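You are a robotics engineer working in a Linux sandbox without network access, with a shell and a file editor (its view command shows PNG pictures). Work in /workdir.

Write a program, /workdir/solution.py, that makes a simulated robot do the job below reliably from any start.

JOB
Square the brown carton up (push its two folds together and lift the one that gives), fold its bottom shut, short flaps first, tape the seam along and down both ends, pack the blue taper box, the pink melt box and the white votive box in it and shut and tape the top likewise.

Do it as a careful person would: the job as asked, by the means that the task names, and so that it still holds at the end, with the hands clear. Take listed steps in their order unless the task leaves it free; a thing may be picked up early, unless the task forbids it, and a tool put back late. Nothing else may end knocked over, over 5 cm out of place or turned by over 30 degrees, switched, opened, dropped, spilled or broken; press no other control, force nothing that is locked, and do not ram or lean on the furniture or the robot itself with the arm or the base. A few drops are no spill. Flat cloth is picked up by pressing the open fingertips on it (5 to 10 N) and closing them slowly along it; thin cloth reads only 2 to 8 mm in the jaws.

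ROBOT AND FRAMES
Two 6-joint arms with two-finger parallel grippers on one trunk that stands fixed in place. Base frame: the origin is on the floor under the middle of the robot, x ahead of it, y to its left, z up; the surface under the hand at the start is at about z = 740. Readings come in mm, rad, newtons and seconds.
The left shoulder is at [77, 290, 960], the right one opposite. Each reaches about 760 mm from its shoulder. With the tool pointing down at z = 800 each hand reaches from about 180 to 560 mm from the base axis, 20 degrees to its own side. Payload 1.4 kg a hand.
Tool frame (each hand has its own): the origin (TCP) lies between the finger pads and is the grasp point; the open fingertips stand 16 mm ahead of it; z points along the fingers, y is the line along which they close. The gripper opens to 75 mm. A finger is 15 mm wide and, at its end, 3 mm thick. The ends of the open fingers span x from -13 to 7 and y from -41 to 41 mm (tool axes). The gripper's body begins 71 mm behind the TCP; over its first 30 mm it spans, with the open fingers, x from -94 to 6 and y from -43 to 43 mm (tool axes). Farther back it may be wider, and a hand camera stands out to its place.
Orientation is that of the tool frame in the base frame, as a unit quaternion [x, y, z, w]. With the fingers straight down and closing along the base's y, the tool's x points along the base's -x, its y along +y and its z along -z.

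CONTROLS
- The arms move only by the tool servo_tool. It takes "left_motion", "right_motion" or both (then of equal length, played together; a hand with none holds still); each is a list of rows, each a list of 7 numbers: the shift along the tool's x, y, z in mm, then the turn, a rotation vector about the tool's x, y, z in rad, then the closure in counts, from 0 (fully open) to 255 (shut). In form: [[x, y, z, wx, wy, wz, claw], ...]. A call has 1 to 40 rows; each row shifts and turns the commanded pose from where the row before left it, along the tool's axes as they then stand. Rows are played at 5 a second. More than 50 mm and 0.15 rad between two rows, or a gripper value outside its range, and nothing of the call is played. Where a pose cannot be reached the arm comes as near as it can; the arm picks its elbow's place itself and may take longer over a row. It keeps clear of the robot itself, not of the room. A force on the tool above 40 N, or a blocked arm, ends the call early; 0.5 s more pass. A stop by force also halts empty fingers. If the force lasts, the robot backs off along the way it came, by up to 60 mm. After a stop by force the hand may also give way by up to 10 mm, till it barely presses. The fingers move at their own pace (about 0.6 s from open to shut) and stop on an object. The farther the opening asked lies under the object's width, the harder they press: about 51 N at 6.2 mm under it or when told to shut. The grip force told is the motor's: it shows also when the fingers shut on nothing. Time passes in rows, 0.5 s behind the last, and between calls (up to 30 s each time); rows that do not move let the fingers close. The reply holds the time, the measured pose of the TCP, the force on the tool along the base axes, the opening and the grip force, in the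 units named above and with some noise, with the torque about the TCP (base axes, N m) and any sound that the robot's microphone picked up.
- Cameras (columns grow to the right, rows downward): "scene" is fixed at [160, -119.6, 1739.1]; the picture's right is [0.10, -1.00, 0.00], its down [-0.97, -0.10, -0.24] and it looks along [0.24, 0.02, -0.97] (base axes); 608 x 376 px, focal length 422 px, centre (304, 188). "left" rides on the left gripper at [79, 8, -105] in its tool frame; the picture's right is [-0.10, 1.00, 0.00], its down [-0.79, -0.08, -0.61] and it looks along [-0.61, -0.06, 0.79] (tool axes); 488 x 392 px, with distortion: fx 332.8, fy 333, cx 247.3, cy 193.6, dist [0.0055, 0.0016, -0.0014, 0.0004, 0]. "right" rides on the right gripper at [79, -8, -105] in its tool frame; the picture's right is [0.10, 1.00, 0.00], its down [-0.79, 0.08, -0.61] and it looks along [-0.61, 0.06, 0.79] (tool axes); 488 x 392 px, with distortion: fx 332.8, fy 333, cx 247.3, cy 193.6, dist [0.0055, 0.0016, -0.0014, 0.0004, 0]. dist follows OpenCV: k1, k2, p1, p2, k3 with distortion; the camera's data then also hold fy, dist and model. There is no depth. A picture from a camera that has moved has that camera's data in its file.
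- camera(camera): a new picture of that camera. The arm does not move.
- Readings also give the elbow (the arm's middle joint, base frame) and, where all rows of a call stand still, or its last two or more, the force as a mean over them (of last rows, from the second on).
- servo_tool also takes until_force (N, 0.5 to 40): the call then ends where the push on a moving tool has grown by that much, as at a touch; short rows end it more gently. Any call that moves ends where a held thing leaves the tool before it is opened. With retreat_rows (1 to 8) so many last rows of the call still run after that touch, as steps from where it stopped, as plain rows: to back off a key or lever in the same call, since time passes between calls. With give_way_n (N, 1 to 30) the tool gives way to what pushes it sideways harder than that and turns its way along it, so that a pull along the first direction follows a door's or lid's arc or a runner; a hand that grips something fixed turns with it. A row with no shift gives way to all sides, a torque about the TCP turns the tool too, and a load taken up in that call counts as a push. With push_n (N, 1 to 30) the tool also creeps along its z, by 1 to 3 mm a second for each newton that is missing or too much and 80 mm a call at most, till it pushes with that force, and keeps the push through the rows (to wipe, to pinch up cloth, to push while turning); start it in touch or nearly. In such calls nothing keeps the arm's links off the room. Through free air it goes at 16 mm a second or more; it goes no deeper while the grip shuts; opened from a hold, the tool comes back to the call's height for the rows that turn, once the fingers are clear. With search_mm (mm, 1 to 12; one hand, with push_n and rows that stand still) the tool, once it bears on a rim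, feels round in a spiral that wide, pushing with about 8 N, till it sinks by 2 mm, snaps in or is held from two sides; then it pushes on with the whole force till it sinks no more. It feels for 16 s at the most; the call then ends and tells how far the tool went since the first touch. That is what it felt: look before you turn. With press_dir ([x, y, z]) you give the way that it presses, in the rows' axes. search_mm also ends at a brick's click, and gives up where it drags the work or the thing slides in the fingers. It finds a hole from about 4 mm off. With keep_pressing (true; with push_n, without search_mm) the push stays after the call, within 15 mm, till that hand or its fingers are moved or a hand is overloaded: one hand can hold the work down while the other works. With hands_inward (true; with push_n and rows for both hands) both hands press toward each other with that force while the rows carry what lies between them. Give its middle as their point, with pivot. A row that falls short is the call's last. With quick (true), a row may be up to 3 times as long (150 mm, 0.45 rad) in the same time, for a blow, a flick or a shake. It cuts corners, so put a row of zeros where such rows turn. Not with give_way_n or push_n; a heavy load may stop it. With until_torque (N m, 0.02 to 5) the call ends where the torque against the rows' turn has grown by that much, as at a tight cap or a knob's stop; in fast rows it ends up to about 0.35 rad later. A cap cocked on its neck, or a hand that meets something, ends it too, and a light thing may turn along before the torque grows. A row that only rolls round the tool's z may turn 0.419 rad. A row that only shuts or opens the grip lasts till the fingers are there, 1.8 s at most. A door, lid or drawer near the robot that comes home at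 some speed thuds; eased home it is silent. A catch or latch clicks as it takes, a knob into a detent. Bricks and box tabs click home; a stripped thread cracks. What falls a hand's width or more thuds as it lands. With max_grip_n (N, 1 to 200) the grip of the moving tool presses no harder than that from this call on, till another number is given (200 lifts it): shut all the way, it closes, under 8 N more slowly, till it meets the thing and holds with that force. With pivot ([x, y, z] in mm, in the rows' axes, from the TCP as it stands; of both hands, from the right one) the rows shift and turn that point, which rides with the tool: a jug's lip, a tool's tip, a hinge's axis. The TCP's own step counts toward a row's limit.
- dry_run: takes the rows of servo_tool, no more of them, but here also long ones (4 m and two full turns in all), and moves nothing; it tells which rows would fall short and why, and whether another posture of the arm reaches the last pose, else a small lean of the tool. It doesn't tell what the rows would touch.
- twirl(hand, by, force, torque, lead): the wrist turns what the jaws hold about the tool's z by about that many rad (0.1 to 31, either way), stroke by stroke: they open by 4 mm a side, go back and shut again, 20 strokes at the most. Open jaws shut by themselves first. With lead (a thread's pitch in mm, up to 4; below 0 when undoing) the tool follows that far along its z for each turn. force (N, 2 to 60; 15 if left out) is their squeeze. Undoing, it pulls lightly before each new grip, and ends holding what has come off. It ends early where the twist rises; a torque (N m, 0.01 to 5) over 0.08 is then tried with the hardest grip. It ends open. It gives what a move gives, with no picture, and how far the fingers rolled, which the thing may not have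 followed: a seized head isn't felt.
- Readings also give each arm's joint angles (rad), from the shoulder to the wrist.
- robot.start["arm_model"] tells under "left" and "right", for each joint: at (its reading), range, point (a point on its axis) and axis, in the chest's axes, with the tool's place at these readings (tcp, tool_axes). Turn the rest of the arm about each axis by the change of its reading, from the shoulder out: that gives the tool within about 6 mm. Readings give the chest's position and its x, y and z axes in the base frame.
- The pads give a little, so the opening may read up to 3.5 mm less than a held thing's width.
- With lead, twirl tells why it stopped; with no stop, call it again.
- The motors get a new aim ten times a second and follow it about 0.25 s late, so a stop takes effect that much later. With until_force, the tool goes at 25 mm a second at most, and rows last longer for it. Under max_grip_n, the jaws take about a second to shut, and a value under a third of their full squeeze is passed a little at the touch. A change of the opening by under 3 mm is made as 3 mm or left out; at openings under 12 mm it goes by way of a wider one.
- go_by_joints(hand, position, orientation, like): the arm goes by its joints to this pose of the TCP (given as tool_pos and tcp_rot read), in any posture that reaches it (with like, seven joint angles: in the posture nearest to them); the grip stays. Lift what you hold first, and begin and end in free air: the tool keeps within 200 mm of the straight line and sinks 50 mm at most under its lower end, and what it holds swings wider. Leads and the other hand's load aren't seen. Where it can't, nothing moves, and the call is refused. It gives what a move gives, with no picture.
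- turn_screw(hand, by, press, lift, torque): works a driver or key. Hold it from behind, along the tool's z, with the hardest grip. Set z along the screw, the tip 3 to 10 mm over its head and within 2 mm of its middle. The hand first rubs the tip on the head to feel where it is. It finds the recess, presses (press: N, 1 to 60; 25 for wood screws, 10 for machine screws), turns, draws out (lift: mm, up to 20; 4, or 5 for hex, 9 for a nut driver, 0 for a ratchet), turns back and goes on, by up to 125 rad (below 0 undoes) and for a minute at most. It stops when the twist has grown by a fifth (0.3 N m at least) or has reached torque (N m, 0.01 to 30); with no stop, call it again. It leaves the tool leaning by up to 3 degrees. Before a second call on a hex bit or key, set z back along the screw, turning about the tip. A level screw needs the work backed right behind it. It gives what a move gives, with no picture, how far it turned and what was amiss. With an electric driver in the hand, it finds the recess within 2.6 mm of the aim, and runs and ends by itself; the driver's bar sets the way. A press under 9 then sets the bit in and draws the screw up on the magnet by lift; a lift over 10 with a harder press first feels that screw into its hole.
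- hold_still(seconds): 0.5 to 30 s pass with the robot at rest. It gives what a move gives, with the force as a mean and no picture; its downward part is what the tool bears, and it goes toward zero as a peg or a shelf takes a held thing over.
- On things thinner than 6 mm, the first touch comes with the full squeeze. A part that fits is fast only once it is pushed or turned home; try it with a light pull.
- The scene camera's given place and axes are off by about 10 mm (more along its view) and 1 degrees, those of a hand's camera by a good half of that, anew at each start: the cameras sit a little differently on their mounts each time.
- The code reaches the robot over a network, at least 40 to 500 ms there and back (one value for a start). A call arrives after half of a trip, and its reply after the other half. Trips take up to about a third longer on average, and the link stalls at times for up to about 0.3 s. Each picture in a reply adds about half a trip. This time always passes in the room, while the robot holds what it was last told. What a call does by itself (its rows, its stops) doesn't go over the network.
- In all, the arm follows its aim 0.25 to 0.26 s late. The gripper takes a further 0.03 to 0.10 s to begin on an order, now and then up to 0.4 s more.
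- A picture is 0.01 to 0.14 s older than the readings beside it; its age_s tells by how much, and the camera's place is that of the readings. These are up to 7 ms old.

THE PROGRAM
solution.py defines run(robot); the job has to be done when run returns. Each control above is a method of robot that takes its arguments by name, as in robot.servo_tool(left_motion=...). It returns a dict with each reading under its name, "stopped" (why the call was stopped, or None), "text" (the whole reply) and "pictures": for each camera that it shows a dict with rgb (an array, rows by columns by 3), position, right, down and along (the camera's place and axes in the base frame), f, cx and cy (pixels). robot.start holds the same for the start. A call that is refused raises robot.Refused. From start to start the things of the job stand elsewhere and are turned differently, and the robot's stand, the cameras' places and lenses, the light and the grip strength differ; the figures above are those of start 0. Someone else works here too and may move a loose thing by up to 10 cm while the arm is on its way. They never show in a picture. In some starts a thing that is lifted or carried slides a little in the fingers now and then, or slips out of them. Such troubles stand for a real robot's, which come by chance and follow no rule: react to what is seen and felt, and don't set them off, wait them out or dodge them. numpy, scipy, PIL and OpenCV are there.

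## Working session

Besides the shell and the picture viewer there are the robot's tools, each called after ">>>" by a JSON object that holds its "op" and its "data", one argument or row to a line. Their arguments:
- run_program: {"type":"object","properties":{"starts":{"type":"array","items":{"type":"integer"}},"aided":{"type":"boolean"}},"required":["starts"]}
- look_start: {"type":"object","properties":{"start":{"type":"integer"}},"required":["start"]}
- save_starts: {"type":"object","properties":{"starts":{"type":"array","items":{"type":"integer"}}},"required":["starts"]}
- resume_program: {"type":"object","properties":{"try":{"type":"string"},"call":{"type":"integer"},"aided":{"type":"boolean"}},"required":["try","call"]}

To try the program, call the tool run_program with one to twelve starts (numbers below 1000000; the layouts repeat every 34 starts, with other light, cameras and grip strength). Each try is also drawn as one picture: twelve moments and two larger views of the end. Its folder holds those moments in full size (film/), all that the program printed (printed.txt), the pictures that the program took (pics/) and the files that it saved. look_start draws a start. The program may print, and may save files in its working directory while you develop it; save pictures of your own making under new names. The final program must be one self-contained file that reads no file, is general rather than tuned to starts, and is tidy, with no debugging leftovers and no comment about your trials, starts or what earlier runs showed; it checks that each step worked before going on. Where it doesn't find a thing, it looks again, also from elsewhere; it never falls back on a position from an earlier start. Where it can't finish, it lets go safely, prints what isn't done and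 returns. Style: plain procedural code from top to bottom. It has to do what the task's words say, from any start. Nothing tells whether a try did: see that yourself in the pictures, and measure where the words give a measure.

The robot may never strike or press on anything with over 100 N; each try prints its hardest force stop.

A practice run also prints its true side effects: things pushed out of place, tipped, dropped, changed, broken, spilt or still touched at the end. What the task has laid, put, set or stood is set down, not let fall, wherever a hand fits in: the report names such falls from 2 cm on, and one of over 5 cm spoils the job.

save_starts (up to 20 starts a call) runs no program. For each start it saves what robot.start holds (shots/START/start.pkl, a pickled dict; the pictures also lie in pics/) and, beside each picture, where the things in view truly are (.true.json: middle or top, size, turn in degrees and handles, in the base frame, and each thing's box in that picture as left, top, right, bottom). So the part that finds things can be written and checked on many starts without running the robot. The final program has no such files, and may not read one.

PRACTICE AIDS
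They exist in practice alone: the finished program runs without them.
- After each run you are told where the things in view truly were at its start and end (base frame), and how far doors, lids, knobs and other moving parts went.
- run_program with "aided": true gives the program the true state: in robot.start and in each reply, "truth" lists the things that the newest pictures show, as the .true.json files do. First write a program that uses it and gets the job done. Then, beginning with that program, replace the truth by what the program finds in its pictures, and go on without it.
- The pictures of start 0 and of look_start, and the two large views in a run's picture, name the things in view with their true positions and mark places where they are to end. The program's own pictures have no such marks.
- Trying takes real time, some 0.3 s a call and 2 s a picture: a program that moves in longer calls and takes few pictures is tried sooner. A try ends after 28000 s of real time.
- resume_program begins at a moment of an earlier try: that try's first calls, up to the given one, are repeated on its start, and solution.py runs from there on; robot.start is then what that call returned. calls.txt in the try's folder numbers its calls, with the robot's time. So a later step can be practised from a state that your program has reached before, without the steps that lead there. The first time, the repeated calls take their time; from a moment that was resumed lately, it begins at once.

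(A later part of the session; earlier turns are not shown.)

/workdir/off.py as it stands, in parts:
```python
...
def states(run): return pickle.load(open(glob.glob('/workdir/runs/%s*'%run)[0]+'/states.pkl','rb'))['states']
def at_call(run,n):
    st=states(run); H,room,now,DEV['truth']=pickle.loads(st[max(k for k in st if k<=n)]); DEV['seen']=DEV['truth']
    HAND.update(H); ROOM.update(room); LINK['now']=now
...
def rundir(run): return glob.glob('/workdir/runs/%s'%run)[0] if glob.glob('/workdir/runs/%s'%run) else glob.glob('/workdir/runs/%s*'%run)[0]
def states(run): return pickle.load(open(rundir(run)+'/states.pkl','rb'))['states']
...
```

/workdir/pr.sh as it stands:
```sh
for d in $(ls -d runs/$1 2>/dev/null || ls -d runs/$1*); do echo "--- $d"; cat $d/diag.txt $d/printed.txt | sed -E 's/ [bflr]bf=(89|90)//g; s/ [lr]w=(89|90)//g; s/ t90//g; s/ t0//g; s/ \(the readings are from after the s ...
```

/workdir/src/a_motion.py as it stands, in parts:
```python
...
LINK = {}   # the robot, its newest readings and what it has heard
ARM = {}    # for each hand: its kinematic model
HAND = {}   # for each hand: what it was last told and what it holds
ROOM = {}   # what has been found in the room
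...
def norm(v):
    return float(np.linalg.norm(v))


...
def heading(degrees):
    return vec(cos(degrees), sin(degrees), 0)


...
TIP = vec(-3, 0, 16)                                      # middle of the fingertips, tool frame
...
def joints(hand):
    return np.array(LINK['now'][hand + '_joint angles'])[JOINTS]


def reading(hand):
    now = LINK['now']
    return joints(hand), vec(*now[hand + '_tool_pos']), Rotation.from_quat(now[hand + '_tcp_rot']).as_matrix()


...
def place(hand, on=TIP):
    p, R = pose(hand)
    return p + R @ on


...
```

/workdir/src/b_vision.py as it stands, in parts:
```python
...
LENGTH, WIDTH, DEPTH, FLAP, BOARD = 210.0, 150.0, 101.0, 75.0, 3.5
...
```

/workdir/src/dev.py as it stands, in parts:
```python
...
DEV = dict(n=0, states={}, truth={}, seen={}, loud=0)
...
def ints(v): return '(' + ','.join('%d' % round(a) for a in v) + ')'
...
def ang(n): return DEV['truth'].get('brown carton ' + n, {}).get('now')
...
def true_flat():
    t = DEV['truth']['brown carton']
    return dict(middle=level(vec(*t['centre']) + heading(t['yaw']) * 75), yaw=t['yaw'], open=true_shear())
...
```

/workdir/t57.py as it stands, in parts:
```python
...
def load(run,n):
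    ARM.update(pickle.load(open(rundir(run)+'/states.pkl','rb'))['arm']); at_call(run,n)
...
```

```bash
cd /workdir && cat > t80.py <<'E'
exec(open('off.py').read())
import sys
run=sys.argv[1]; a0,b0=map(int,sys.argv[2:4])
old=pickle.load(open(rundir(run)+'/states.pkl','rb')); w=old.get('where') or {}
print('--',run)
for n,s in sorted(old['states'].items()):
    if not a0<=n<=b0 or not w.get(n,'').startswith(('square_up','pin_lower')): continue
    at_call(run,n); ARM.update(old['arm']); t=true_flat(); r,a=heading(t['yaw']),heading(t['yaw']+90); B=np.array([r,a,Z])
    edge=t['middle']-r*60-a*(DEPTH/2+FLAP); crease=t['middle']+r*35
    out='%d %s'%(n,w[n][:3]+w[n][-4:])
    for h,o in(('left',edge),('right',crease)):
        g=HAND[h]['goal']; out+=' %s%s e%s F%s'%(h[0].upper(),np.round(B@(place(h)-o),1),ints(B@(place(h)-g[0]-g[1]@TIP)),ints(B@LINK['now'][h+'_ft_force']))
    print(out,'open %d'%t['open'],'flap',ang('front bottom flap'),ints([*t['middle'][:2],t['yaw']]),DEV['truth']['brown carton']['tilt'])
E
python3 t80.py 095_start28 99 125; python3 t80.py 095_start21 103 127;  python3 t80.py 095_start6 102 152
```

```text
-- 095_start28
100 pin:961 L[ -1.  -24.7  48.1] e(1,-4,-2) F(1,-1,2) R[ 503.4 -415.7  285.2] e(-7,-4,-1) F(4,0,3) open 2 flap 0.1 (465,-86,-95) 0
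101 pin:962 L[ -0.7 -24.2  48. ] e(1,-3,-2) F(1,0,3) R[-91.1  50.6  91.9] e(-7,7,17) F(-2,1,2) open 2 flap 0.1 (465,-86,-95) 0
102 pin:963 L[ -1.8 -21.8  14.6] e(0,-1,1) F(1,-1,3) R[-91.5  52.8  36.4] e(-7,9,18) F(0,0,3) open 2 flap 0.1 (465,-86,-95) 0
103 pin:964 L[ -2.3 -26.1  -2.8] e(0,-5,-3) F(1,-1,10) R[-83.7  45.1  11.1] e(1,1,2) F(-2,3,17) open 2 flap 0.1 (465,-86,-95) 0
104 pin:968 L[ -3.4 -14.3   2.6] e(-2,-1,-3) F(-3,-2,1) R[-83.7  45.1  11.1] e(1,1,2) F(-2,3,17) open 2 flap 0.1 (465,-86,-95) 0
105 pin:969 L[-3.  -9.6  4.1] e(-1,-2,-1) F(-3,-2,2) R[-83.7  45.1  11.1] e(1,1,2) F(-2,2,17) open 2 flap 0.1 (465,-86,-95) 0
106 pin:970 L[-3.3 -0.6  2.1] e(-2,-11,-3) F(-4,-6,2) R[-83.6  45.1  11.1] e(1,1,2) F(-2,2,16) open 2 flap -0.0 (465,-86,-95) 0
107 pin:972 L[-2.7 -3.1 -0.8] e(-1,-10,-2) F(-1,-5,17) R[-83.6  45.2  11. ] e(1,1,2) F(-2,2,16) open 2 flap -0.1 (465,-86,-95) 0
109 squ:999 L[-2.6 -2.8 -0.8] e(-1,-9,-2) F(0,-6,17) R[167.7 -53.5  54.8] e(-2,5,10) F(0,0,2) open 2 flap -0.1 (465,-86,-95) 0
110 squ1000 L[-2.6 -2.8 -0.8] e(-1,-9,-2) F(0,-5,16) R[166.2 -52.2  20.9] e(-3,7,9) F(0,0,2) open 2 flap -0.1 (465,-86,-95) 0
111 squ1002 L[-2.6 -2.7 -0.8] e(-1,-9,-2) F(0,-5,15) R[164.5 -50.2   8.2] e(-3,9,10) F(1,0,2) open 2 flap -0.1 (465,-86,-95) 0
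112 squ1003 L[-2.6 -2.7 -0.8] e(-1,-9,-2) F(0,-5,16) R[126.1 -50.2  16.6] e(-17,8,17) F(1,5,-2) open 2 flap -0.1 (465,-86,-95) 0
113 squ1006 L[-2.6 -3.6 -0.8] e(-1,-9,-2) F(0,-5,17) R[ 97.3 -57.3  59.9] e(-22,2,19) F(0,0,-4) open 2 flap -0.1 (466,-86,-95) 0
114 squ1010 L[-2.2 -4.8 -1.8] e(-1,-10,-3) F(-3,-4,20) R[ 75.3 -60.4  94.5] e(-15,0,16) F(0,0,-4) open 2 flap -0.1 (466,-86,-95) 0
115 squ1010 L[-1.7 -4.5 -1.6] e(0,-10,-3) F(0,-5,21) R[ 44.6 -57.9 122.8] e(-9,4,15) F(1,5,-2) open 2 flap -0.1 (466,-86,-95) 0
116 squ1010 L[-1.6 -4.3 -1.6] e(0,-10,-3) F(-1,-3,21) R[  3.4 -60.8 143. ] e(-9,3,15) F(1,5,-1) open 2 flap -0.1 (466,-86,-95) 0
117 squ1010 L[-1.6 -4.3 -1.6] e(0,-10,-3) F(-2,-4,21) R[-42.3 -59.8 149. ] e(-9,5,17) F(2,-1,-2) open 2 flap -0.1 (466,-86,-95) 0
118 squ1010 L[-1.6 -4.2 -1.6] e(0,-10,-3) F(-2,-5,20) R[-110.1  -58.3  130.9] e(-12,5,23) F(3,-5,1) open 2 flap -0.1 (466,-86,-95) 0
119 squ1010 L[-1.5 -4.3 -1.6] e(0,-10,-3) F(-1,-4,22) R[-149.1  -56.7   90.7] e(-13,7,25) F(3,-4,1) open 2 flap -0.1 (466,-86,-95) 0
120 squ1013 L[-1.5 -4.2 -1.6] e(0,-10,-3) F(-2,-3,22) R[ 57.8 -62.9 112.9] e(-5,-1,12) F(-2,-6,0) open 2 flap -0.1 (466,-86,-95) 0
121 squ1015 L[-1.4 -4.2 -1.6] e(0,-10,-3) F(-2,-3,20) R[120.6 -59.  184.5] e(3,5,12) F(-1,0,-2) open 2 flap -0.1 (466,-86,-95) 0
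122 squ1017 L[-58.6 -27.7  91.3] e(3,4,3) F(4,2,0) R[120.8 -61.6 187.2] e(3,2,14) F(-2,-1,-3) open 2 flap -0.1 (466,-86,-95) 0
-- 095_start21
104 pin:961 L[  3.1 -23.1  47.6] e(1,-1,-2) F(1,0,2) R[ 473.6 -404.7  283.2] e(-2,-1,-3) F(3,1,3) open 2 flap -0.0 (471,-136,-97) 0
105 pin:962 L[  3.3 -22.4  47.3] e(1,0,-3) F(1,-1,2) R[-89.3  39.9  71.4] e(-4,-3,-4) F(-1,1,2) open 2 flap -0.0 (471,-136,-97) 0
106 pin:963 L[ -0.8 -20.6  11.3] e(-3,1,-3) F(1,0,2) R[-81.7  36.6  17.2] e(3,-6,-1) F(0,2,6) open 2 flap -0.0 (471,-136,-97) 0
107 pin:964 L[ -0.2 -25.   -4.9] e(-3,-3,-5) F(2,-2,12) R[-78.6  34.   12. ] e(6,-9,3) F(0,0,24) open 2 flap -0.0 (471,-136,-97) 0
108 pin:968 L[  1.2 -12.4   2.3] e(-1,3,-1) F(-5,-3,2) R[-78.7  34.2  12.2] e(6,-9,3) F(-1,0,23) open 2 flap -0.0 (471,-136,-97) 0
109 pin:969 L[ 1.6 -7.7  2.8] e(-1,1,0) F(-4,-3,1) R[-78.7  34.3  12.3] e(6,-9,3) F(0,0,23) open 2 flap -0.0 (471,-136,-97) 0
110 pin:970 L[ 1.2 -0.8  0.3] e(-1,-10,-3) F(-5,-8,5) R[-78.7  34.4  12.3] e(6,-9,3) F(1,0,23) open 2 flap -0.0 (471,-136,-97) 0
111 pin:972 L[ 2.6 -4.5 -3.5] e(0,-11,-3) F(0,-6,17) R[-79.   34.7  12.2] e(6,-8,3) F(0,0,24) open 2 flap -0.1 (471,-136,-97) 0
112 pin:978 L[  1.5 -20.4   7.5] e(-1,4,-2) F(3,3,-3) R[-79.1  34.6  12.4] e(6,-9,3) F(1,1,23) open 2 flap -0.0 (471,-136,-97) 0
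113 pin:968 L[ -0.  -13.8   2.8] e(-2,1,-2) F(-3,-3,2) R[-79.1  34.6  12.5] e(6,-9,3) F(0,0,24) open 2 flap -0.0 (471,-136,-97) 0
114 pin:969 L[ 3.3 -7.   5.2] e(1,2,0) F(-4,-4,2) R[-79.1  34.6  12.5] e(6,-9,3) F(0,-1,23) open 2 flap -0.0 (471,-136,-97) 0
115 pin:970 L[ 1.8 -0.5  0.9] e(0,-9,-4) F(-4,-7,3) R[-79.1  34.8  12.5] e(6,-8,3) F(-1,0,24) open 2 flap -0.0 (471,-136,-97) 0
116 pin:972 L[ 3.  -4.5 -3.5] e(1,-11,-3) F(-1,-6,18) R[-79.3  35.   12.5] e(6,-8,3) F(0,-1,23) open 2 flap -0.1 (471,-136,-97) 0
117 pin:978 L[  1.9 -21.4   6.8] e(-1,3,-2) F(3,3,-3) R[-79.2  34.8  12.6] e(6,-8,4) F(1,1,25) open 2 flap -0.0 (471,-136,-97) 0
118 pin:968 L[  1.5 -13.7   5.7] e(-1,1,-1) F(-4,-3,2) R[-79.3  34.9  12.6] e(6,-8,4) F(0,0,24) open 2 flap -0.0 (471,-136,-97) 0
119 pin:969 L[ 1.7 -7.7  6.1] e(-1,1,-1) F(-4,-4,2) R[-79.4  34.9  12.7] e(5,-8,4) F(0,0,24) open 2 flap -0.0 (471,-136,-97) 0
120 pin:970 L[ 0.6 -0.8  0.7] e(-2,-10,-6) F(-3,-6,3) R[-79.4  35.   12.7] e(5,-8,4) F(0,0,23) open 2 flap -0.0 (471,-136,-97) 0
121 pin:972 L[ 2.  -4.5 -3.4] e(0,-11,-2) F(-1,-5,18) R[-79.4  35.2  12.6] e(5,-8,4) F(1,-1,22) open 2 flap -0.1 (471,-136,-97) 0
122 pin:978 L[  1.9 -20.3   8. ] e(-1,4,-1) F(3,3,-4) R[-79.5  35.1  12.7] e(5,-8,4) F(1,-1,24) open 2 flap -0.0 (471,-136,-97) 0
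123 pin:968 L[  3.  -13.    6.7] e(1,2,-2) F(-5,-3,2) R[-79.5  35.1  12.8] e(5,-8,4) F(0,0,23) open 2 flap -0.0 (471,-136,-97) 0
124 pin:969 L[ 2.2 -6.9 10.3] e(0,2,1) F(-2,-1,-2) R[-79.5  35.1  12.8] e(5,-8,4) F(0,1,23) open 2 flap -0.0 (471,-136,-97) 0
125 pin:970 L[ 2.8 -1.9  5.9] e(-1,-10,-3) F(-4,-9,5) R[-80.   34.8  12.7] e(5,-8,4) F(0,-1,23) open 2 flap -0.0 (471,-136,-98) 0
126 pin:972 L[ 2.8 -5.1 -3.5] e(1,-10,-3) F(-1,-6,17) R[-79.5  34.4  12.7] e(5,-8,4) F(1,0,22) open 2 flap -0.1 (472,-136,-97) 0
127 pin:978 L[  2.  -21.6   7.8] e(-1,3,-1) F(4,3,-3) R[-79.5  34.2  12.8] e(5,-8,4) F(1,-1,23) open 2 flap -0.0 (472,-136,-97) 0
-- 095_start6
103 pin:961 L[ -3.6 -21.2  48.4] e(-3,-2,-2) F(1,0,2) R[ 428.7 -455.9  285.6] e(-7,-7,0) F(3,0,2) open 2 flap 0.1 (465,-131,-91) 0
104 pin:962 L[ -3.2 -21.   48. ] e(-2,-2,-2) F(1,-1,3) R[-88.4  47.7  86.7] e(-5,2,12) F(-1,1,2) open 2 flap 0.1 (465,-131,-91) 0
105 pin:963 L[ -3.4 -21.1  14.5] e(-2,-2,0) F(1,0,2) R[-88.1  50.5  31. ] e(-5,5,13) F(-1,2,2) open 2 flap 0.1 (465,-131,-91) 0
106 pin:964 L[ -4.7 -25.8  -5. ] e(-4,-7,-5) F(0,-1,11) R[-82.3  42.7  12.7] e(1,-3,4) F(-2,4,19) open 2 flap 0.1 (465,-131,-91) 0
107 pin:968 L[ -5.4 -14.6   0.8] e(-4,-2,-2) F(-3,-3,2) R[-82.3  42.9  12.9] e(1,-3,4) F(-2,3,19) open 2 flap 0.1 (465,-131,-91) 0
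108 pin:969 L[ 4.6 -6.4  7.3] e(5,0,4) F(-4,-2,2) R[-82.3  43.   13. ] e(1,-2,4) F(-2,3,20) open 2 flap 0.1 (465,-131,-91) 0
109 pin:970 L[ 1.5 -0.   6.1] e(2,-12,3) F(-7,-8,6) R[-82.4  43.3  13. ] e(1,-2,4) F(-1,2,19) open 2 flap -0.0 (465,-131,-91) 0
110 pin:972 L[ 1.9 -2.6  3.3] e(3,-10,4) F(-1,-6,17) R[-82.5  43.6  12.7] e(1,-2,4) F(-1,2,18) open 2 flap -0.1 (465,-131,-91) 0
111 pin:978 L[ -0.1 -18.7  11.6] e(1,3,3) F(4,3,-3) R[-82.5  43.6  12.9] e(1,-2,4) F(-2,1,19) open 2 flap -0.0 (465,-131,-91) 0
112 pin:968 L[ -4.5 -16.    1.2] e(-4,-4,1) F(-5,-3,3) R[-82.5  43.6  12.9] e(1,-2,4) F(-2,2,19) open 2 flap -0.0 (465,-131,-91) 0
113 pin:969 L[ 3.  -4.8  0.4] e(4,2,0) F(-4,-2,2) R[-82.5  43.6  12.8] e(1,-2,4) F(-2,3,19) open 2 flap -0.0 (465,-131,-91) 0
114 pin:970 L[ 2.9  0.2 -0.2] e(3,-11,0) F(-6,-8,7) R[-82.5  43.7  12.9] e(1,-2,4) F(-1,3,19) open 2 flap -0.1 (465,-131,-91) 0
115 pin:972 L[ 3.1 -2.  -2.1] e(4,-9,-1) F(2,-4,14) R[-82.5  43.8  12.7] e(1,-2,4) F(-2,3,18) open 2 flap -0.1 (465,-131,-91) 0
117 squ:999 L[ 3.  -2.8 -2.1] e(4,-9,-1) F(-1,-5,13) R[169.4 -62.8  52.9] e(-1,-4,8) F(1,0,2) open 2 flap -0.1 (466,-131,-91) 0
118 squ1000 L[ 3.  -2.8 -2.1] e(4,-9,-1) F(-2,-5,14) R[167.9 -60.9  18.8] e(-2,-2,7) F(1,1,2) open 2 flap -0.1 (466,-131,-91) 0
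119 squ1002 L[ 3.  -2.7 -2.1] e(4,-9,-1) F(0,-4,13) R[166.1 -58.1   6.5] e(-2,1,9) F(1,0,2) open 2 flap -0.1 (466,-131,-91) 0
120 squ1003 L[ 4.2 -2.4 -2.1] e(2,-8,-1) F(0,-4,12) R[143.9 -56.9   8.9] e(-3,3,9) F(6,3,-2) open 2 flap -0.1 (467,-128,-91) 0
121 squ1006 L[ 3.8 -3.6 -2.2] e(-3,-6,-1) F(-1,-3,13) R[137.4 -60.5  45.3] e(-5,6,5) F(4,0,-3) open 15 flap -0.1 (471,-122,-90) 0
122 squ1010 L[ 4.3 -4.8 -3.3] e(-2,-7,-2) F(-2,-2,17) R[118.6 -60.5  85. ] e(5,7,6) F(6,0,-2) open 32 flap -0.1 (471,-122,-90) 0
123 squ1010 L[ 4.5 -4.7 -3.3] e(-2,-7,-2) F(-1,-2,20) R[ 80.5 -62.  124.3] e(4,6,16) F(5,0,1) open 54 flap 1.0 (471,-122,-90) 1
124 squ1010 L[ 4.5 -4.7 -3.3] e(-2,-7,-2) F(-3,-3,18) R[ 27.1 -63.5 148.5] e(-8,5,21) F(4,6,2) open 77 flap 2.0 (471,-122,-90) 2
125 squ1010 L[ 4.6 -4.7 -3.3] e(-2,-7,-2) F(-4,-3,19) R[-19.5 -68.4 151.4] e(-9,1,20) F(2,5,2) open 94 flap 3.5 (471,-122,-90) 4
126 squ1010 L[ 4.6 -4.6 -3.3] e(-2,-7,-2) F(-3,-3,18) R[-87.  -63.3 132.7] e(-12,4,25) F(1,1,4) open 122 flap 1.2 (471,-122,-90) 1
127 squ1010 L[ 5.  -4.2 -3.4] e(-2,-6,-2) F(-2,-1,18) R[-116.   -59.9  110.6] e(-3,6,45) F(13,-2,17) open 135 flap -0.0 (471,-121,-90) 0
128 squ1013 L[ 6.1 -4.1 -3.4] e(-2,-6,-2) F(-3,-2,19) R[ 82.1 -60.7 122.7] e(-5,8,22) F(1,-4,5) open 54 flap 0.3 (471,-120,-90) 0
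129 squ1015 L[ 6.1 -5.1 -3.4] e(-2,-6,-2) F(-3,-3,18) R[145.3 -61.7 190.8] e(3,2,8) F(-5,-5,0) open 53 flap -0.1 (472,-120,-90) 0
130 squ1017 L[-55.5 -33.   89.5] e(-1,-2,3) F(5,0,0) R[144.3 -65.1 192.1] e(2,-1,9) F(-3,-6,-1) open 53 flap -0.1 (472,-120,-90) 0
137 pin:954 L[  1.  -30.4  50.2] e(1,-6,0) F(0,0,2) R[ 431.6 -471.5  282.2] e(-7,-8,-4) F(3,-1,2) open 53 flap -0.1 (472,-120,-90) 0
138 pin:955 L[-3.2  5.4 19. ] e(-4,-1,-1) F(-4,-2,2) R[ 431.5 -471.5  282.2] e(-7,-8,-4) F(2,-1,3) open 53 flap -0.1 (472,-120,-90) 0
139 pin:956 L[-5.2  1.7 -3.7] e(-6,-11,-7) F(-6,-6,19) R[ 431.5 -471.5  282.2] e(-7,-8,-4) F(3,0,3) open 53 flap -0.1 (472,-120,-90) 0
140 squ:999 L[-5.1  1.9 -3.6] e(-6,-11,-7) F(-6,-7,19) R[ 90.7 -62.2 178.7] e(-3,-2,11) F(-3,-6,-1) open 53 flap -0.1 (472,-120,-90) 0
141 squ1000 L[-5.   1.9 -3.6] e(-6,-11,-7) F(-5,-6,19) R[ 90.8 -60.6 131.7] e(-3,0,9) F(0,1,2) open 53 flap -0.1 (472,-120,-90) 0
142 squ1010 L[-4.7  1.7 -4.1] e(-5,-11,-8) F(-4,-4,21) R[ 74.4 -59.1 132.4] e(-3,1,24) F(5,1,6) open 57 flap 0.2 (472,-120,-90) 0
143 squ1010 L[-4.6  1.7 -4.2] e(-5,-11,-8) F(-4,-6,21) R[ 30.3 -58.7 153.3] e(-5,3,26) F(3,6,2) open 76 flap 0.3 (472,-120,-90) 0
144 squ1010 L[-5.5  1.8 -4.2] e(-5,-11,-8) F(-4,-6,22) R[-18.4 -60.8 153.6] e(-7,2,22) F(2,6,1) open 94 flap -0.1 (472,-121,-90) 0
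145 squ1010 L[-5.4  1.9 -4.2] e(-5,-11,-8) F(-5,-5,22) R[-84.2 -61.3 134.2] e(-9,1,26) F(1,-1,4) open 121 flap -0.1 (472,-121,-90) 0
146 squ1010 L[-4.5  2.2 -4.2] e(-5,-11,-8) F(-4,-4,20) R[-114.   -60.1  110.2] e(-1,2,44) F(12,-2,15) open 135 flap -0.1 (472,-120,-90) 0
147 squ1013 L[-4.1  1.4 -4. ] e(-5,-11,-8) F(-5,-6,22) R[ 86.6 -58.  120.1] e(0,3,19) F(-1,-6,4) open 52 flap -0.1 (473,-120,-90) 0
148 squ1015 L[-4.1  1.5 -4. ] e(-5,-11,-8) F(-4,-5,22) R[150.6 -54.4 190.2] e(4,4,10) F(-3,-6,-1) open 57 flap -0.1 (473,-120,-90) 0
149 squ1017 L[-59.8 -25.3  90.2] e(5,1,4) F(4,1,-1) R[149.9 -58.1 190.8] e(3,1,11) F(-3,-5,-1) open 57 flap -0.1 (473,-120,-90) 0
```

```bash
cd /workdir && cat > t81.py <<'E'
exec(open('off.py').read())
import sys
run=sys.argv[1]; hand=sys.argv[2]; a0,b0=map(int,sys.argv[3:5])
old=pickle.load(open(rundir(run)+'/states.pkl','rb')); w=old.get('where') or {}
ARM.update(old['arm']); print('--',run,ARM[hand]['errors'])
last=None
for n,s in sorted(old['states'].items()):
    if not a0<=n<=b0: continue
    at_call(run,n); H=HAND[hand]; g=H['goal']
    if last is not None and norm(g[0]-last)<0.01: continue
    last=g[0]; q=joints(hand)
    print(n,w.get(n),ints(g[0]),'e',ints(place(hand)-g[0]-g[1]@TIP),'read-aim',ints(reading(hand)[1]-H['aim'][0]),'dq',np.degrees(q-H['q']),'q-told',np.degrees(q-H['told']),ints(np.degrees(q)))
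E
python3 t81.py 095_start28 right 0 113
```

```text
-- 095_start28 [ 0.1  0.1  0.3  0.3  1.2 -1.1  1.9 -1.2 -1.1  0.   1.  -0.6  0.  -0.4 -0. ]
3 mark:1769 (317,-92,951) e (2,-6,-3) read-aim (0,0,0) dq [-0.   0.1  0.1 -0.1 -0.1 -0. ] q-told [0. 0. 0. 0. 0. 0.] (34,21,87,72,89,33)
4 park:496 (10,-585,1040) e (-4,-1,0) read-aim (4,-2,0) dq [ 0.2  0.1 -0.5 -0.1  1.   0.1] q-told [ 0.6  1.3 -1.5  1.3 -0.1  1. ] (-100,-3,94,69,91,0)
22 get_bearings:1487 (428,-261,1007) e (2,0,-3) read-aim (-4,-3,0) dq [ 0.   0.1 -0.  -0.3 -1.3 -0.2] q-told [-0.4 -1.   1.2 -0.4 -0.2  0.7] (13,8,92,69,89,-110)
24 get_bearings:1487 (322,-168,884) e (3,-4,-1) read-aim (1,0,-7) dq [-0.3  0.1  0.  -0.3 -0.5 -0.4] q-told [-0.7  1.3 -0.8  1.1 -1.7 -1.3] (56,4,145,13,134,-74)
27 anchor:262 (226,-251,888) e (-1,-5,-3) read-aim (0,0,0) dq [-0.  -0.1  0.   0.  -0.1 -0. ] q-told [0. 0. 0. 0. 0. 0.] (3,-15,139,50,75,-5)
28 park:496 (10,-585,1040) e (-7,8,-7) read-aim (-1,5,-4) dq [-1.8  0.5  0.3  1.2 -0.9  0.1] q-told [-1.4 -0.5  1.5 -0.1 -2.  -0.8] (-102,-3,94,71,89,0)
29 get_bearings:1487 (247,-238,962) e (3,-1,3) read-aim (4,-3,7) dq [-0.1 -1.6 -0.3 -0.4 -1.4  2.4] q-told [-0.5 -0.8 -1.2  0.9 -0.2  1.4] (-32,-22,146,54,35,43)
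31 get_bearings:1487 (442,-242,880) e (0,-1,7) read-aim (5,-3,17) dq [-0.3 -0.8 -0.2  1.2 -1.6 -0.2] q-told [-0.8 -2.3  0.8 -0.3 -2.7 -1.1] (-15,52,79,81,38,63)
33 get_bearings:1487 (327,-157,888) e (8,-2,8) read-aim (5,1,11) dq [-0.2 -1.2 -1.2  0.5 -0.7  1.5] q-told [-0.6 -0.2 -2.   2.1 -1.7  0.6] (8,-12,151,8,68,96)
35 get_bearings:1487 (423,-82,897) e (7,-7,11) read-aim (8,-1,21) dq [-0.9 -0.8 -2.   1.4 -0.7  0.3] q-told [-1.4 -2.2 -0.8  0.1 -1.8 -0.6] (23,36,73,75,87,110)
37 park:496 (10,-585,1040) e (-7,4,-6) read-aim (1,3,-5) dq [-1.7  0.5  0.   0.5 -0.8  0.4] q-told [-1.3  1.7 -0.9  1.9 -1.9  1.3] (-102,-3,94,70,89,0)
38 shoot:503 (3,-582,1034) e (0,0,0) read-aim (1,3,-5) dq [-0.  -0.1  0.1 -0.1  0.1  0.1] q-told [-1.3  1.7 -0.9  1.9 -1.9  1.3] (-102,-3,94,70,89,0)
92 drag_flat:928 (370,-265,806) e (5,8,10) read-aim (9,1,20) dq [-0.1 -1.1 -1.2  1.3 -2.2  1.2] q-told [-0.5 -2.3 -2.   2.5 -1.1  0.3] (6,28,108,43,87,3)
93 drag_flat:929 (370,-265,770) e (7,4,10) read-aim (11,6,20) dq [-0.1 -1.3 -0.9  0.9 -1.1  0.4] q-told [-0.5 -2.6 -1.6  2.2 -2.2  1.3] (6,32,111,35,88,2)
94 drag_flat:930 (370,-265,765) e (6,4,1) read-aim (12,6,20) dq [-0.1 -0.2 -0.2 -0.9 -0.9  0.4] q-told [-0.5 -2.8 -1.6  2.3 -2.   1.3] (6,34,112,32,88,2)
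95 drag_flat:938 (404,-234,765) e (20,5,2) read-aim (11,-1,18) dq [-0.2 -0.3 -0.6 -3.4 -0.7  0.3] q-told [-1.1 -3.  -0.1  0.1 -1.2  1.1] (11,40,100,35,88,2)
96 drag_flat:938 (432,-206,765) e (2,4,1) read-aim (12,0,19) dq [ 0.3  0.  -0.4  0.1 -0.7  0.1] q-told [-1.1 -3.  -0.  -0.1 -1.   1. ] (14,47,89,44,88,1)
97 drag_flat:943 (433,-202,811) e (-3,-6,17) read-aim (1,3,-2) dq [-0.3 -1.  -2.   4.4  0.8 -0.4] q-told [-0.7  1.  -0.9  0.3 -2.3  1.1] (14,41,84,56,89,1)
98 park:496 (10,-585,1040) e (-4,6,0) read-aim (-6,-4,0) dq [-1.5 -0.  -0.2  1.4 -1.  -0.3] q-told [-1.1  1.2 -1.1  0.1  0.1  0.6] (-102,-4,94,71,88,0)
101 pin_lower_layer:962 (513,-50,828) e (7,6,17) read-aim (12,1,34) dq [-0.1 -0.  -3.3  1.8 -0.8  0.2] q-told [-0.5 -1.6 -4.2  3.1  0.3  1.1] (26,54,55,55,68,-54)
102 pin_lower_layer:963 (513,-49,771) e (9,6,18) read-aim (13,8,36) dq [ 0.  -0.6 -2.8  1.6 -0.5  0.1] q-told [-0.4 -2.2 -3.7  2.9 -1.6  1. ] (26,58,61,45,68,-54)
103 pin_lower_layer:964 (513,-49,762) e (1,-1,2) read-aim (55,38,80) dq [ 0.   0.5 -1.5  1.6  0.5  0.1] q-told [-0.4 -6.9 -5.6 -1.1 -4.1  1. ] (26,60,63,43,69,-54)
108 lift_off:384 (514,-50,804) e (10,5,21) read-aim (4,1,-5) dq [-0.1 -0.5 -3.3  1.9 -0.4 -0.2] q-told [-0.5  1.8 -2.1  0.7 -1.1  0.7] (26,56,57,52,69,-54)
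109 square_up:999 (385,-290,800) e (6,1,10) read-aim (8,-1,18) dq [-0.5 -1.  -0.5  0.5 -1.6  1.2] q-told [-0.1 -2.3 -1.3  1.7 -0.5  0.2] (-11,33,106,41,62,-3)
110 square_up:1000 (385,-290,767) e (7,2,9) read-aim (12,2,20) dq [-0.3 -1.1 -0.3  0.  -1.5  0.8] q-told [-0.7 -2.4 -1.1  1.3 -2.6  1.7] (-10,38,108,35,62,-3)
111 square_up:1002 (385,-288,753) e (9,2,10) read-aim (14,0,20) dq [-0.2 -1.1 -0.7  0.3 -1.5  1.2] q-told [-0.6 -2.4 -1.5  1.5 -2.5  0.3] (-10,40,108,32,62,-2)
112 square_up:1003 (388,-265,755) e (10,16,17) read-aim (4,-3,4) dq [ 1.  -2.  -0.2 -0.4 -3.6  2.6] q-told [-0.5 -0.2 -0.9  0.8 -0.1  0.8] (-5,38,109,30,60,3)
113 square_up:1006 (390,-241,795) e (4,22,19) read-aim (0,-4,-3) dq [ 2.4 -2.3 -0.4  0.6 -2.5  2.8] q-told [-0.8  0.5  0.2 -0.4 -0.2  0.5] (0,32,108,36,61,7)
```

```bash
cd /workdir && cat > t82.py <<'E'
exec(open('off.py').read())
for run in sorted(glob.glob('runs/09[0145]*')):
    try: old=pickle.load(open(run+'/states.pkl','rb'))
    except Exception: continue
    w=old.get('where') or {}; ARM.update(old['arm']); out=[]; ref=None; rz=[]
    for n,s in sorted(old['states'].items()):
        if not w.get(n,'').startswith(('pin_lower','square_up')): continue
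        at_call(run.split('/')[1],n) if 0 else None
        H,room,now,DEV['truth']=pickle.loads(s); HAND.update(H); ROOM.update(room); LINK['now']=now
        p=H['left']['push']; f=-p[0][2] if p else 0
        if w[n].startswith('pin') and abs(f-10)<0.01: ref=place('left')[2]
        if w[n].startswith('pin') and abs(f-13)<0.01: out.append('%.1f'%(place('left')[2]-ref))
        g=H['right']['goal']
        if w[n].startswith('squ') and H['right']['push'] is None and (g[0]+g[1]@TIP)[2]<745: rz.append('%.0f'%(place('right')[2]-740))
    print(run[5:],out,'right z',rz)
E
python3 t82.py
```

```text
090_start0 ['8.3', '9.3', '2.4'] right z []
090_start12 [] right z []
090_start20 ['3.2', '2.7'] right z []
090_start23 ['2.5'] right z []
090_start26 ['0.4', '0.5', '0.2', '0.1', '0.1', '0.4', '0.0', '0.2', '0.1', '0.3'] right z []
090_start27 ['1.9', '2.3'] right z []
090_start29 ['2.1'] right z []
090_start31 ['1.3', '1.6', '1.8'] right z []
090_start33 ['3.1'] right z []
090_start4 [] right z []
090_start7 ['2.5'] right z []
090_start8 ['1.5'] right z []
091_start1 ['1.9'] right z []
091_start11 ['1.9'] right z []
091_start13 [] right z []
091_start16 ['2.0'] right z []
091_start2 ['2.4'] right z []
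091_start22 ['2.1'] right z []
091_start23 ['2.4'] right z []
091_start26 ['2.6'] right z []
091_start30 [] right z []
091_start4 [] right z []
091_start5 ['1.8'] right z []
091_start9 [] right z []
094_start71 ['2.1'] right z []
094_start72 ['2.5'] right z []
094_start77 ['1.9'] right z []
094_start78 ['2.5'] right z []
094_start79 ['2.0'] right z []
094_start80 ['8.1', '1.8'] right z []
094_start81 ['2.1'] right z []
094_start83 ['9.2', '2.9'] right z []
094_start86 ['2.3'] right z []
094_start87 ['2.3'] right z []
094_start88 ['2.1'] right z []
094_start93 ['2.1'] right z []
095_start14 ['2.6'] right z []
095_start16 ['2.4'] right z []
095_start17 ['2.2'] right z []
095_start2 ['1.7'] right z []
095_start21 ['1.4', '1.4', '1.5', '1.5', '1.4', '1.3', '6.5', '1.6', '1.5', '1.4', '1.2', '8.6', '1.5', '1.6', '1.5', '1.3', '1.3', '6.6', '1.4', '1.9'] right z []
095_start24 ['2.1'] right z []
095_start28 ['2.0', '2.1', '2.0', '2.2', '2.2', '2.5', '2.4', '2.4', '2.0', '2.3'] right z []
095_start30 ['1.5', '2.0'] right z []
095_start32 ['2.0'] right z []
095_start6 ['8.3', '2.9'] right z []
095_start86 ['2.4'] right z []
095_start88 ['1.6'] right z []
```

```bash
cd /workdir && for s in 28 6 17 21 14; do W=330 sh pr.sh 095_start$s | sed -n '1,/== 1 /p' | cut -c1-330; done; sed -n 22,30p runs/095_start28/calls.txt | cut -c1-260
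```

```text
--- runs/095_start28
 #3 2s == 0 calibrate the arms and cameras [15:38] root(408,-63,742) y-90
#5 s flat  (408,-138,-90,2) err(3,-10,-1,0) fit(65,100)
   #26 get_bearings:1487 right hand out of reach, approached as far as the arm can: row 30 (row 30: the arm would meet the robot's body; short by 4.0 mm and 0.087 rad)
#38 s flat  (408,-138,-90,2) err(3,-11,-1,0) fit(66,100)
 #39 109s == 1 find the things [15:41] root(408,-63,742) y-90
--- runs/095_start6
 #3 2s == 0 calibrate the arms and cameras [15:39] root(478,-155,742) y-90
#5 s flat  (478,-230,-90,2) err(-10,-14,-1,0) fit(55,100)
   #28 get_bearings:1487 right hand out of reach, approached as far as the arm can: row 21 (row 21: the arm would meet the robot's body; short by 3.0 mm and 0.087 rad)
#38 s flat  (478,-230,-90,2) err(-10,-14,-1,0) fit(55,100)
 #39 102s == 1 find the things [15:41] root(478,-155,742) y-90
--- runs/095_start17
 #3 2s == 0 calibrate the arms and cameras [15:39] root(428,-105,742) y-90
#5 s flat  (428,-180,-90,2) err(-4,0,0,0) fit(57,100)
   #26 get_bearings:1487 right hand out of reach, approached as far as the arm can: row 30 (row 30: the arm would meet the robot's body; short by 3.0 mm and 0.052 rad)
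#39 s flat  (428,-180,-90,2) err(-4,0,0,0) fit(58,100)
 #40 105s == 1 find the things [15:41] root(428,-105,742) y-90
--- runs/095_start21
 #3 2s == 0 calibrate the arms and cameras [15:38] root(458,-144,742) y-119
#5 s flat  (422,-210,-119,2) err(-2,-1,1,0) fit(60,95)
   #26 get_bearings:1487 right hand out of reach, approached as far as the arm can: row 28 (row 28: the arm would meet the robot's body; short by 5.0 mm and 0.087 rad)
#39 s flat  (422,-210,-119,2) err(-2,-1,1,0) fit(60,95)
 #40 104s == 1 find the things [15:41]
--- runs/095_start14
 #3 2s == 0 calibrate the arms and cameras [15:38]
#5 s flat  at(515,-257,-103,6) fit(56,94)
#35 s flat  (509,-244,-102,2) err(6,-13,-1,0) fit(56,94)
 #36 95s == 1 find the things [15:41] root(525,-171,742) y-102
22 64.8 s servo_tool
23 65.0 s camera
24 67.6 s servo_tool
25 67.8 s camera
26 74.8 s servo_tool
27 75.7 s go_by_joints
28 80.2 s servo_tool
29 84.3 s servo_tool
30 84.5 s camera
```

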